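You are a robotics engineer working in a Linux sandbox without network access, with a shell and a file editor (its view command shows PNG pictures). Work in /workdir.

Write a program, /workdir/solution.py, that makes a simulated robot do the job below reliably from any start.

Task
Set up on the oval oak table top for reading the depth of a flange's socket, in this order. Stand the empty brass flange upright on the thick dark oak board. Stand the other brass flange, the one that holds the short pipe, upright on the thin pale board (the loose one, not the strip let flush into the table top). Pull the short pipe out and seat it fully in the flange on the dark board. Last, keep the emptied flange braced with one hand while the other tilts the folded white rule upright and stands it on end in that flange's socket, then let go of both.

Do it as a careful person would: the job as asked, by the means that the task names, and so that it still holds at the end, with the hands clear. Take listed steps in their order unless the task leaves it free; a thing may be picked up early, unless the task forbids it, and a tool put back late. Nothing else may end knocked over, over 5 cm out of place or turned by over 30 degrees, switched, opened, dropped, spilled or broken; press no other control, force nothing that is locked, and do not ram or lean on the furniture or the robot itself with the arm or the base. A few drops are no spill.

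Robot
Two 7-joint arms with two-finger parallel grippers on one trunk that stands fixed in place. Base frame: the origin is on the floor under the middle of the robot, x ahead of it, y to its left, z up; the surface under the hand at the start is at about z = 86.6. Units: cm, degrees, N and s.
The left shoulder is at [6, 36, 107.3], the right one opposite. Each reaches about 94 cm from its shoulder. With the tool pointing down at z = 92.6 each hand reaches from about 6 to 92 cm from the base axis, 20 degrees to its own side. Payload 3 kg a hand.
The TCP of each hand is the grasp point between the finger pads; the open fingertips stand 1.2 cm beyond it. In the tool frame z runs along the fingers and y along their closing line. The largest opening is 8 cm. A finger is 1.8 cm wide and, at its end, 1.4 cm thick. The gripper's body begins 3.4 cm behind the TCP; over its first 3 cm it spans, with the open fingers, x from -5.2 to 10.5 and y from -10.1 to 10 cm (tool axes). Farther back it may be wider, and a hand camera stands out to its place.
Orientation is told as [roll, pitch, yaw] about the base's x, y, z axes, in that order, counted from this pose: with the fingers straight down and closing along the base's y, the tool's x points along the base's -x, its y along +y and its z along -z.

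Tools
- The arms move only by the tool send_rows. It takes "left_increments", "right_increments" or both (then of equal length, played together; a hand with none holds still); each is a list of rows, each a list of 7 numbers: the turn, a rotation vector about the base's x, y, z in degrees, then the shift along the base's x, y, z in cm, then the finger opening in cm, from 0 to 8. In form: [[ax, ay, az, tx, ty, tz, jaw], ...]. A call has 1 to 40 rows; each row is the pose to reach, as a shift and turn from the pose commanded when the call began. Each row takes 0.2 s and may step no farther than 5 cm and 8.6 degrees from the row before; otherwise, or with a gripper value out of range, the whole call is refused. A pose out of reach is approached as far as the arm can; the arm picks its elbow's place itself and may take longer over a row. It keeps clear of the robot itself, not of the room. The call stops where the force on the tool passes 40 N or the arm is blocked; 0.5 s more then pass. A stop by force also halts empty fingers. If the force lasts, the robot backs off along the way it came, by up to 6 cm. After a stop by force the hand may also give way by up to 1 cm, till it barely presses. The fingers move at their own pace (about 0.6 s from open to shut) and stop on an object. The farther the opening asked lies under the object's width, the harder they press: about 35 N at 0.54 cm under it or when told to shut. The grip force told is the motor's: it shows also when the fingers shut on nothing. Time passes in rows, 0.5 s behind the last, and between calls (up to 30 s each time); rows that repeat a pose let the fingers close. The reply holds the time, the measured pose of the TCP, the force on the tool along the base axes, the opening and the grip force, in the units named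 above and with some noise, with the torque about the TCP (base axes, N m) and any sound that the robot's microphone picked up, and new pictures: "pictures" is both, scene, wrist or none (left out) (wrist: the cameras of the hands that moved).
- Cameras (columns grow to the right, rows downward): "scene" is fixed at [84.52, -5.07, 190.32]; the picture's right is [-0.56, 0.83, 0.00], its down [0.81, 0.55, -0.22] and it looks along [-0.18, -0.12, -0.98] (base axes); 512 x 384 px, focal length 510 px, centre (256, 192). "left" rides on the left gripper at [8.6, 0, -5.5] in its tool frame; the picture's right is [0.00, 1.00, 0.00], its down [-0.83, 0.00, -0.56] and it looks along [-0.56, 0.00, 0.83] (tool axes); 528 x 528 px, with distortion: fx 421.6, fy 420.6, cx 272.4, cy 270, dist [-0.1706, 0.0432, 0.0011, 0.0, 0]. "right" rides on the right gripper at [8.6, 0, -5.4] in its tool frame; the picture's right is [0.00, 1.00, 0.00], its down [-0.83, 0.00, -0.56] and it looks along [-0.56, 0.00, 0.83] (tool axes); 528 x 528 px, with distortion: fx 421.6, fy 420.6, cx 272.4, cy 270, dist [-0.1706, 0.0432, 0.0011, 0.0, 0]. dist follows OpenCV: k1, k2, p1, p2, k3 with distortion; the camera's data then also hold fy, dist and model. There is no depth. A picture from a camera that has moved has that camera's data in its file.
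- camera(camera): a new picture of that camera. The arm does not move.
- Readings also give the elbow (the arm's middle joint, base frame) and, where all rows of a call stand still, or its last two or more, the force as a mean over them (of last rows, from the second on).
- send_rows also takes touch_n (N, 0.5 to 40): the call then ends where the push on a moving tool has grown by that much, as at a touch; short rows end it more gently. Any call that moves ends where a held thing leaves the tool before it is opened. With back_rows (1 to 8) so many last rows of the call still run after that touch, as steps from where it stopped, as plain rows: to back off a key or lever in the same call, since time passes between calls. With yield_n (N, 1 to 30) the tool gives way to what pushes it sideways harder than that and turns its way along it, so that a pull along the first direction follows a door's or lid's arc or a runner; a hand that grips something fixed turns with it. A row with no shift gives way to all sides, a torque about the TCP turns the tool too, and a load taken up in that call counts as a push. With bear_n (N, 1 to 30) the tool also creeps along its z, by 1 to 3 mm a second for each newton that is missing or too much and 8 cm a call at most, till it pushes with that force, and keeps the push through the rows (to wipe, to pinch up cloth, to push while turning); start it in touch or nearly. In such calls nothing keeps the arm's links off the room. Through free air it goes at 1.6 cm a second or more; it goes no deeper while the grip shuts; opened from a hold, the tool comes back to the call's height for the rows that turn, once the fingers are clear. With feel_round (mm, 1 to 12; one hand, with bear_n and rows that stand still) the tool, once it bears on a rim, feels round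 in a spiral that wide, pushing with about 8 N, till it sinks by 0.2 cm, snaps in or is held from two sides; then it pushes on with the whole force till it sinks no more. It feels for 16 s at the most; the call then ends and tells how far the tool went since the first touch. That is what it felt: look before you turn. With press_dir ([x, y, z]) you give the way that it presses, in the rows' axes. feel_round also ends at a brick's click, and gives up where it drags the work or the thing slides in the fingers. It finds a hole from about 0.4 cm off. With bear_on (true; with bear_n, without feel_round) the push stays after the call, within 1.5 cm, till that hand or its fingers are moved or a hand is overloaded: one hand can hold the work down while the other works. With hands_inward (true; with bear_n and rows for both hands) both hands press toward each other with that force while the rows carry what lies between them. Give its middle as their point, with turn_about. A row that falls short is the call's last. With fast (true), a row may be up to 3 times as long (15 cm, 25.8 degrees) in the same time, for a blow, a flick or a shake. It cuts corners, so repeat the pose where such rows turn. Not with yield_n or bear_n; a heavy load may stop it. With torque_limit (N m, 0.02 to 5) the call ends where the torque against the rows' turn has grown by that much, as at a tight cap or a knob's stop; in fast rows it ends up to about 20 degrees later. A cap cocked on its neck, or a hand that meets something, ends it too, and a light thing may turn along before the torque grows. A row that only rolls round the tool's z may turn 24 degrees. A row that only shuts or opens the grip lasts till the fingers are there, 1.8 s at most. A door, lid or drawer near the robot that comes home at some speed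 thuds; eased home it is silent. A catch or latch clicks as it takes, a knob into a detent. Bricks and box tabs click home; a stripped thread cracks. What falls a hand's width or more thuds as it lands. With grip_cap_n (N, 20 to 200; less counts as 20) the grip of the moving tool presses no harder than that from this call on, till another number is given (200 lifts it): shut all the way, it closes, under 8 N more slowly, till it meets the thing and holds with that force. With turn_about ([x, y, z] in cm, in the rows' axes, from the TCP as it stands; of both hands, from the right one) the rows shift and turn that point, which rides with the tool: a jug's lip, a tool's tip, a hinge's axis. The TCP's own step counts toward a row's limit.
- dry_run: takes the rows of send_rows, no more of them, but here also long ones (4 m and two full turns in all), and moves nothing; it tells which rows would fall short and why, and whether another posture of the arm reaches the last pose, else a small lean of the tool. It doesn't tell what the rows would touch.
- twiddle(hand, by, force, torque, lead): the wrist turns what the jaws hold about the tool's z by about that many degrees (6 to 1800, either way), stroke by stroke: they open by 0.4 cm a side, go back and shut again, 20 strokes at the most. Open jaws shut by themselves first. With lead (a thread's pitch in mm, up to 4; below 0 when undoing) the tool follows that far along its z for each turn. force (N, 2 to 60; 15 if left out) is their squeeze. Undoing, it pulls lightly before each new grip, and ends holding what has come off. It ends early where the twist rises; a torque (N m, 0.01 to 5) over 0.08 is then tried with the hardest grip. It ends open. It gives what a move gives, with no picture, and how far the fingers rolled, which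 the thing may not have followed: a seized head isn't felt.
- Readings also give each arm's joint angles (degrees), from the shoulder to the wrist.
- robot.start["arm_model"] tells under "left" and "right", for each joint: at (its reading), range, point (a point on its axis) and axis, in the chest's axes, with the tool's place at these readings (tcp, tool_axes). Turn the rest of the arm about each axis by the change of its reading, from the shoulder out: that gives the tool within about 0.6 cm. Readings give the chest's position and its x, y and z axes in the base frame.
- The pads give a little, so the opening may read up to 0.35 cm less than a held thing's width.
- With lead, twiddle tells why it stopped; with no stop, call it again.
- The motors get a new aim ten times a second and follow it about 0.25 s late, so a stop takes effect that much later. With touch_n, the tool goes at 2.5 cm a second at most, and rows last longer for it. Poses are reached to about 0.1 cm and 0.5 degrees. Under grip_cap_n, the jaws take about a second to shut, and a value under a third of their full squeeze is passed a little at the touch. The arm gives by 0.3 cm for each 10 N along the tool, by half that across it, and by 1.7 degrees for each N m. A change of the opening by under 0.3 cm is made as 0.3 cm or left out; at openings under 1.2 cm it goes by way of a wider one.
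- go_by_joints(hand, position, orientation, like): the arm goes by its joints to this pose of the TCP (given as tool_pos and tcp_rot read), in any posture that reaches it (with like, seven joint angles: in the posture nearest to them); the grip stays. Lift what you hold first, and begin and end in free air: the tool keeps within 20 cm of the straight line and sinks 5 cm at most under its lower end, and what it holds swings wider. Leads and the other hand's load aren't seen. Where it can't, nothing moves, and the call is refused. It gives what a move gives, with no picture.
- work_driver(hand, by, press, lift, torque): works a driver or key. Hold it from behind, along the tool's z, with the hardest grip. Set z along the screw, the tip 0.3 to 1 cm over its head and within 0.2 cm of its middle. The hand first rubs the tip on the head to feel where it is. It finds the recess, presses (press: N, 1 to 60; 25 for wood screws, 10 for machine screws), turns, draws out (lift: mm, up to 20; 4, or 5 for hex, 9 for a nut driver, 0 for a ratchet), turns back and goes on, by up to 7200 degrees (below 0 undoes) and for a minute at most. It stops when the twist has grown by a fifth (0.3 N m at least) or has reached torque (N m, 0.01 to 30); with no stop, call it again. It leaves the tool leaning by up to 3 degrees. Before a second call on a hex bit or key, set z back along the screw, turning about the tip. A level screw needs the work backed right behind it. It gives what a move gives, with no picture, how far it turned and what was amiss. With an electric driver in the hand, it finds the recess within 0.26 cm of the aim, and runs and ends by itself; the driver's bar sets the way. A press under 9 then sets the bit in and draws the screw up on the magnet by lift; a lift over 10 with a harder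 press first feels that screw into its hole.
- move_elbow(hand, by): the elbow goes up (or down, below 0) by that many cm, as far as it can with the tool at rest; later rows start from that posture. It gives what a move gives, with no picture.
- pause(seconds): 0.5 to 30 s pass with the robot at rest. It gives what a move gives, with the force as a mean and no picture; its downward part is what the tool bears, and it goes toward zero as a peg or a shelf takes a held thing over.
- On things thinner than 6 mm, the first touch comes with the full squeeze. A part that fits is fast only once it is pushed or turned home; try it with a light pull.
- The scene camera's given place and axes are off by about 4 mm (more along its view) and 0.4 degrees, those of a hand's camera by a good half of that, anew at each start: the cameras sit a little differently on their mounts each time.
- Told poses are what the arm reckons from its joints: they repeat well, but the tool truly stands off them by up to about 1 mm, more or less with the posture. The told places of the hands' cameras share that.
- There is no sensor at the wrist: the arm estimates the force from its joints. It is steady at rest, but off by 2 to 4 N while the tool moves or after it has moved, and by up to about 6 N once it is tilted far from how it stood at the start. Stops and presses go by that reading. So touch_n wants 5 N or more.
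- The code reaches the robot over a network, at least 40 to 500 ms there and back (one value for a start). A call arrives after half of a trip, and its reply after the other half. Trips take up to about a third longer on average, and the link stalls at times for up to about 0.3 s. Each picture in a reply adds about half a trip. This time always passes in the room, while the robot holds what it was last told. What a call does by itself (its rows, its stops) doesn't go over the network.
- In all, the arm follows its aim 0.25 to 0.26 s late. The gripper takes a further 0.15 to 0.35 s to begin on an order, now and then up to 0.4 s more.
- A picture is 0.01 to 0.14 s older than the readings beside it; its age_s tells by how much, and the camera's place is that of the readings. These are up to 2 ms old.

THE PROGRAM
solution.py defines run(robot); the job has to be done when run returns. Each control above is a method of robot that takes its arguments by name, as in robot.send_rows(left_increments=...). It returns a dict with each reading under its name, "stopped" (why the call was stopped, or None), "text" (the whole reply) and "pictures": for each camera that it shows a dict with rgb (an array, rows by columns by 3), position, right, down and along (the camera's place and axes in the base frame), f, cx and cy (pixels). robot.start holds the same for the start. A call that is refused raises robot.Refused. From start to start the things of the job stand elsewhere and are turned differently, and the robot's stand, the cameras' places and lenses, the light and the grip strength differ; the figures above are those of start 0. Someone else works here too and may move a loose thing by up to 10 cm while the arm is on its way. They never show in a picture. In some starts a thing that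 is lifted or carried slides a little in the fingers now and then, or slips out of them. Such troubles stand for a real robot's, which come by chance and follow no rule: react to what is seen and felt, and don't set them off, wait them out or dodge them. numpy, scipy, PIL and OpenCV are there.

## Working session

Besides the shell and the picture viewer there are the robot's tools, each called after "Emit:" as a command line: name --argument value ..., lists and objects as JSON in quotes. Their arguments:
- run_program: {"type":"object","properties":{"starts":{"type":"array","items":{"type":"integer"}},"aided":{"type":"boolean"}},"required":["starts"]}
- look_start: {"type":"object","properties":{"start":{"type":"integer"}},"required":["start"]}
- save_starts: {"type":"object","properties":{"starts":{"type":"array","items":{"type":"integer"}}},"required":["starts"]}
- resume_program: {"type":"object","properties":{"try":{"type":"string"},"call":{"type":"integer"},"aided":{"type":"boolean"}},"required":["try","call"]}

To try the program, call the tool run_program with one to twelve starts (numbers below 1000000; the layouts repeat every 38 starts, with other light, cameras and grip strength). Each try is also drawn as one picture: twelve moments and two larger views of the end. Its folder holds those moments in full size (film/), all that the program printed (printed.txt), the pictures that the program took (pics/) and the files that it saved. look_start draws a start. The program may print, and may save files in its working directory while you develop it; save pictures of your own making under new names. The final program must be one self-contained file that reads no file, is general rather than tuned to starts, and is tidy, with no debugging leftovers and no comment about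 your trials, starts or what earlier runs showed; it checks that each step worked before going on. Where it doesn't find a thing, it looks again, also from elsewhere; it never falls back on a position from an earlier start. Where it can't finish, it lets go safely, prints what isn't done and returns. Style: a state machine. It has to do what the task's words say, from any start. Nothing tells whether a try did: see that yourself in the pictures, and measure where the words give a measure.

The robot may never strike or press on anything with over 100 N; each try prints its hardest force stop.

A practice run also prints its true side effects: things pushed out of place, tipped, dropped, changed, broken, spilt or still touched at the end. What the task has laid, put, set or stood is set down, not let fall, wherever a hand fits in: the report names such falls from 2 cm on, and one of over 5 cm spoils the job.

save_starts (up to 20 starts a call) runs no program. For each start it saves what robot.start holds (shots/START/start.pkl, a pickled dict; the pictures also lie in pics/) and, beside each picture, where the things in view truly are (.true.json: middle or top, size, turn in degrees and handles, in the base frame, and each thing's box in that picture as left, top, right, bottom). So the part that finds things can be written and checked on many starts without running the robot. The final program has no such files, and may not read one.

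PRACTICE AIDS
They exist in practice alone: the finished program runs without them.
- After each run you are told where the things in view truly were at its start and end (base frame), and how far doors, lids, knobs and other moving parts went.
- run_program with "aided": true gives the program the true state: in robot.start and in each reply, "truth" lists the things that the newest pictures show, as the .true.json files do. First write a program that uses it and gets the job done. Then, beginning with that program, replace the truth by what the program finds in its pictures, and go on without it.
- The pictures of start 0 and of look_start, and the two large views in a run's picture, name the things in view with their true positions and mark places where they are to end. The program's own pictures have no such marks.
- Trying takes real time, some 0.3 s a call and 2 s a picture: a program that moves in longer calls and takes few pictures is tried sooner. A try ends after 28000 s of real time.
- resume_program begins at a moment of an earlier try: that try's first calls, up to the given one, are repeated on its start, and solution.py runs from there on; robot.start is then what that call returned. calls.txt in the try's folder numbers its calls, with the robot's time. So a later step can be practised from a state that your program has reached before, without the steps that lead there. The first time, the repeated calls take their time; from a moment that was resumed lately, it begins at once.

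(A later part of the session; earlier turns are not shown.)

View /workdir/runs/040_start2018/film.png

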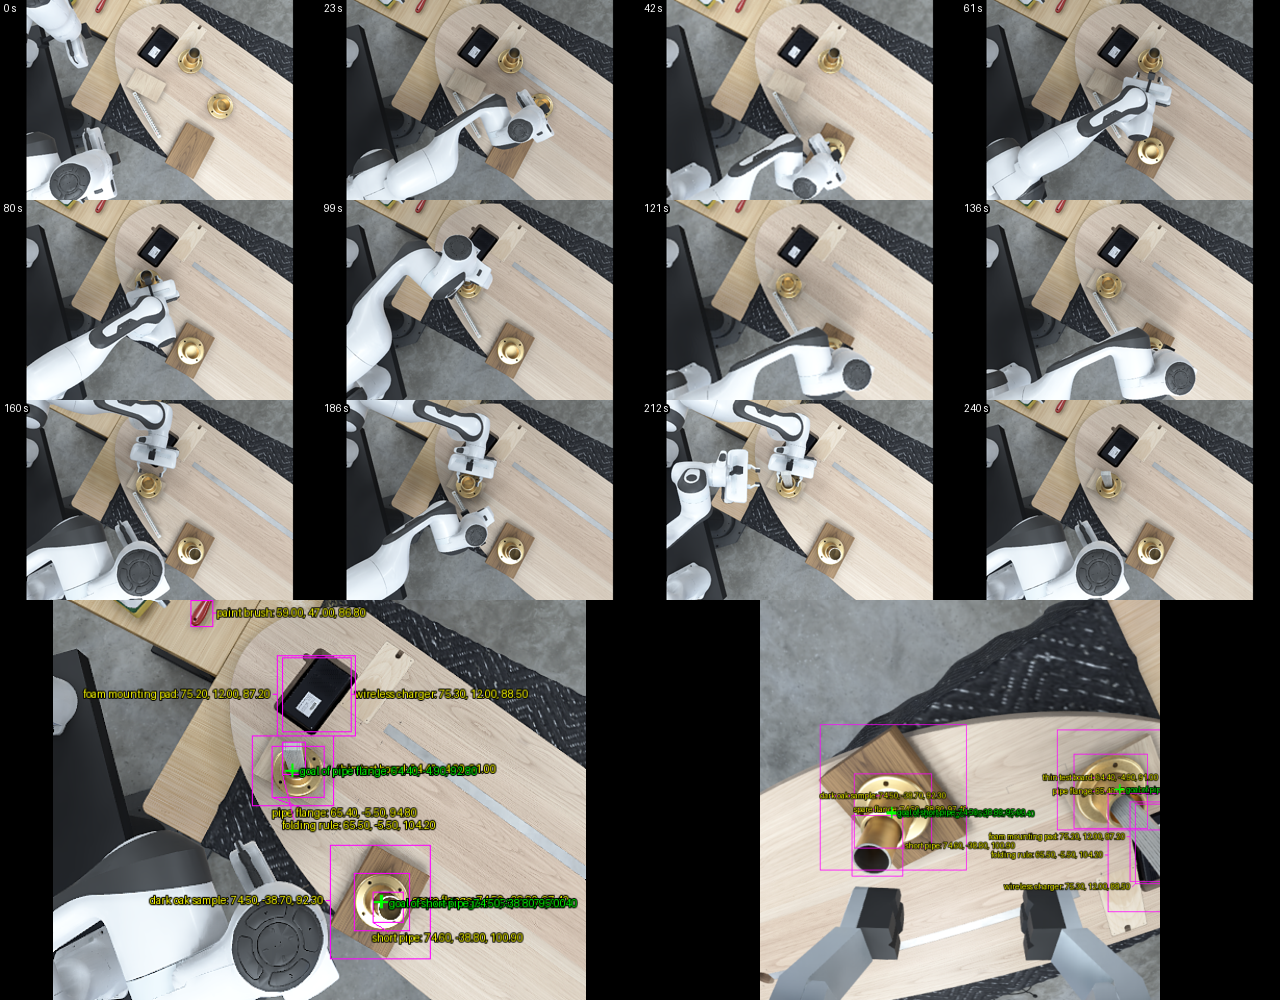

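View /workdir/runs/041_start2031/film.png

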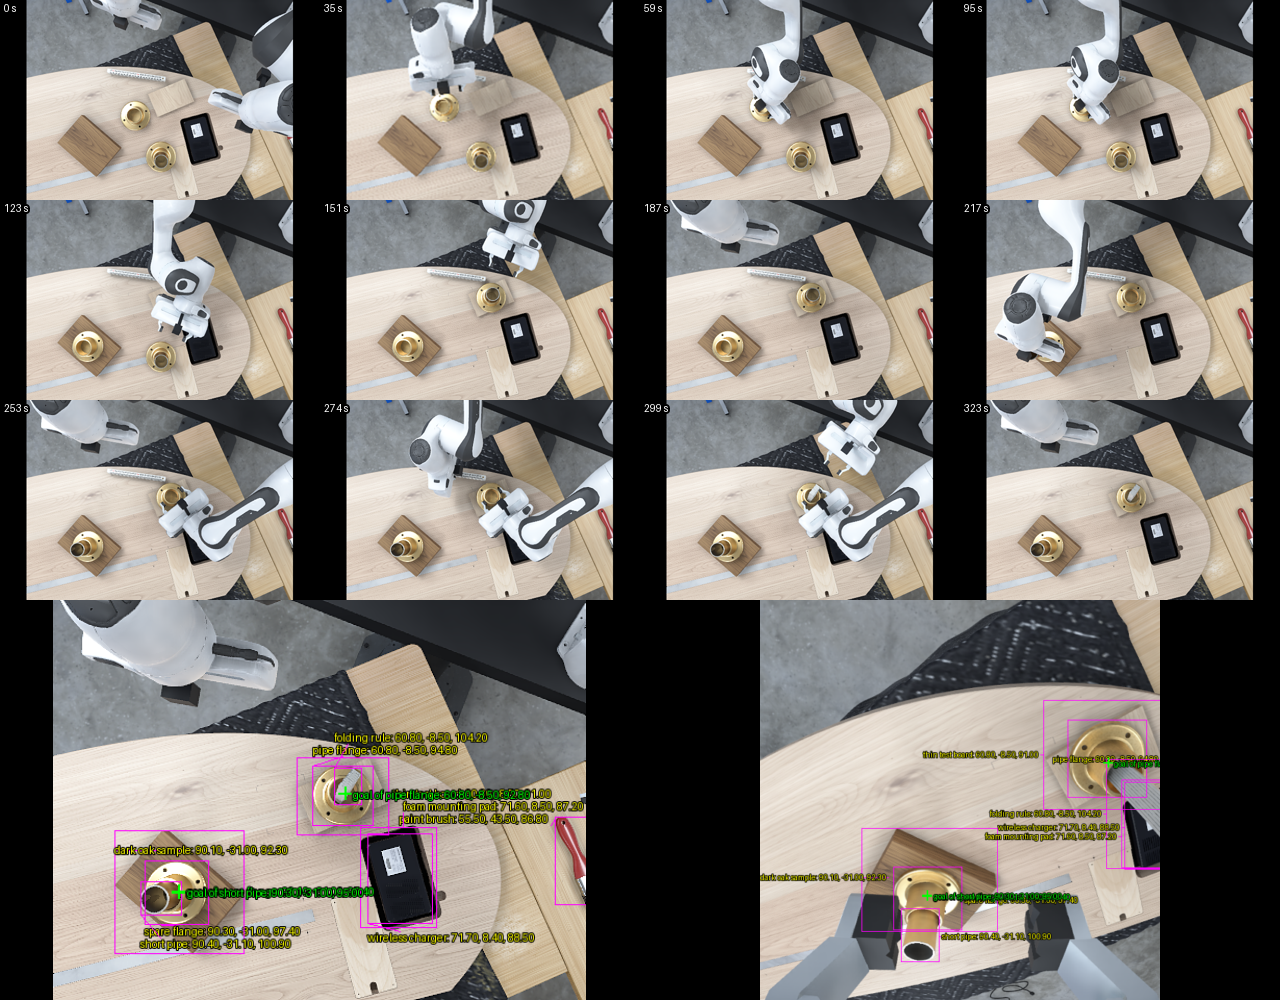

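View /workdir/runs/041_start2036/film.png

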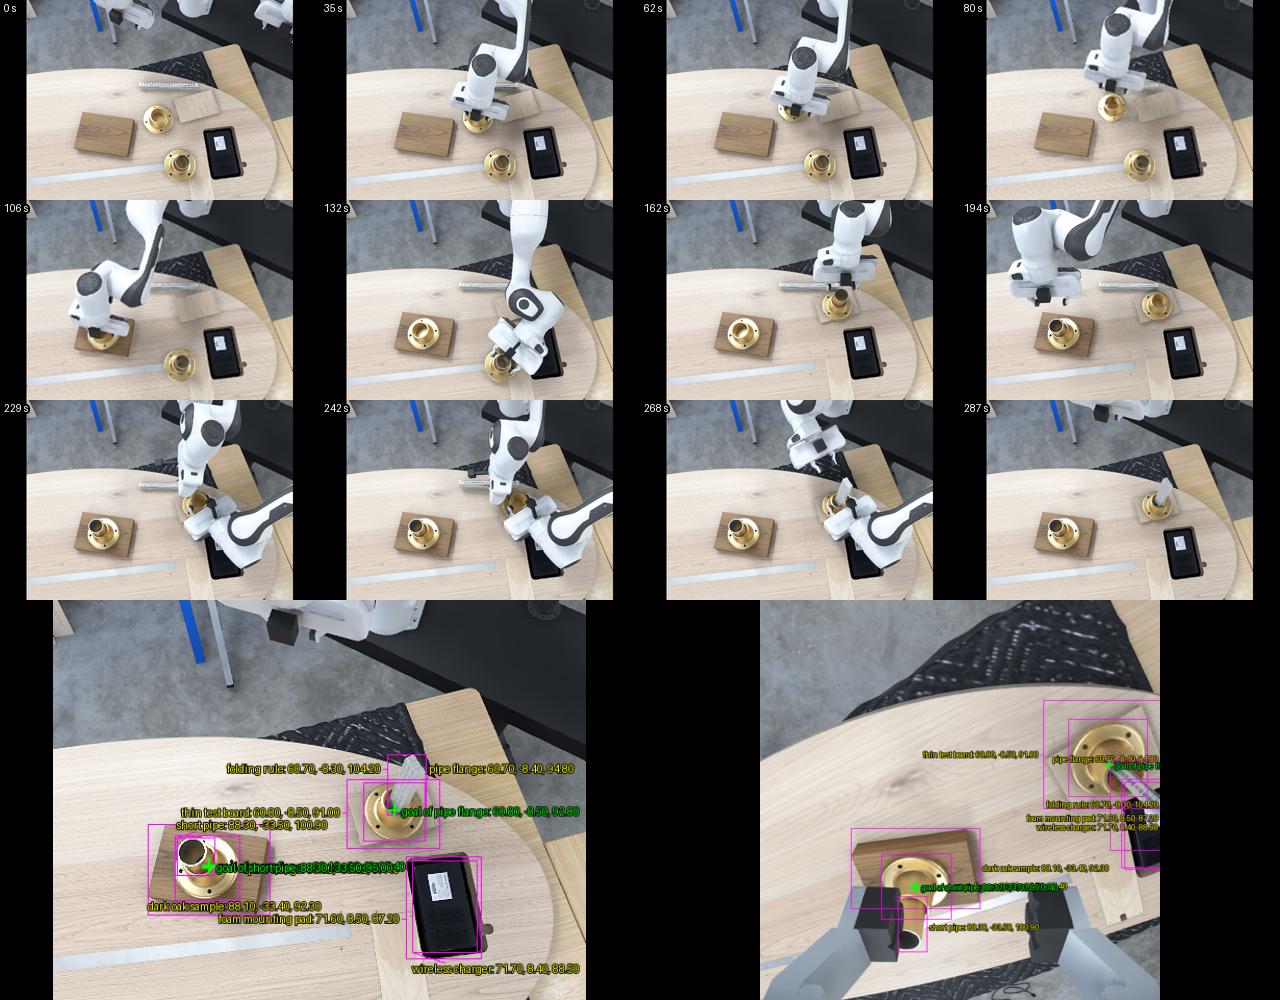

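```bash
cd /workdir; cmp solution.py runs/041_start2036/solution.py && cmp solution.py runs/038_start2000/solution.py && echo same; grep -n -E "^(import|from) " solution.py; grep -c -E "open\(|pickle|truth" solution.py; echo slips:; grep -l -E "left the tool|has slipped" runs/0{38,39,40,41}_*/printed.txt | tr '\n' ' '; echo; grep -h -E "left the tool|has slipped" runs/0{38,39,40,41}_*/printed.txt | wc -l; echo moved:; grep -l "not where it was" runs/0{38,39,40,41}_*/printed.txt | wc -l; echo done:; grep -l "All four" runs/0{38,39,40,41}_*/printed.txt | wc -l; cat runs/0{38,39,40,41}_*/printed.txt | sed 's/row [0-9]*/row N/' | cut -c1-110 | sort | uniq -c; tail -8 solution.py
```

```text
same
6:import itertools
7:import math
8:from dataclasses import dataclass
10:import cv2
11:import numpy as np
0
slips:
runs/039_start2002/printed.txt runs/039_start2004/printed.txt runs/039_start2006/printed.txt runs/040_start2014/printed.txt runs/040_start2015/printed.txt runs/040_start2016/printed.txt runs/040_start2017/printed.txt runs/040_start2019/printed.txt runs/040_start2020/printed.txt runs/040_start2023/printed.txt runs/041_start2031/printed.txt runs/041_start2036/printed.txt 
18
moved:
7
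done:
37
     37 All four steps are done.
      1 approach: the empty flange is not where it was
     10 carry: the right hand stopped in row N (right hand): the held thing left the tool; the commanded pose is now t
      6 grasp: the empty flange is not where it was
      1 lift: the folded rule has slipped
      7 lift: the right hand stopped in row N (right hand): the held thing left the tool; the commanded pose is now th
            print(f"Not done: the {name} is not seen standing {'in' if base in FLANGES else 'on'} the {base}.")
        if not open_steps:
            print("All four steps are done.")
        return "end"


def run(robot):
    Job(robot).run()
```

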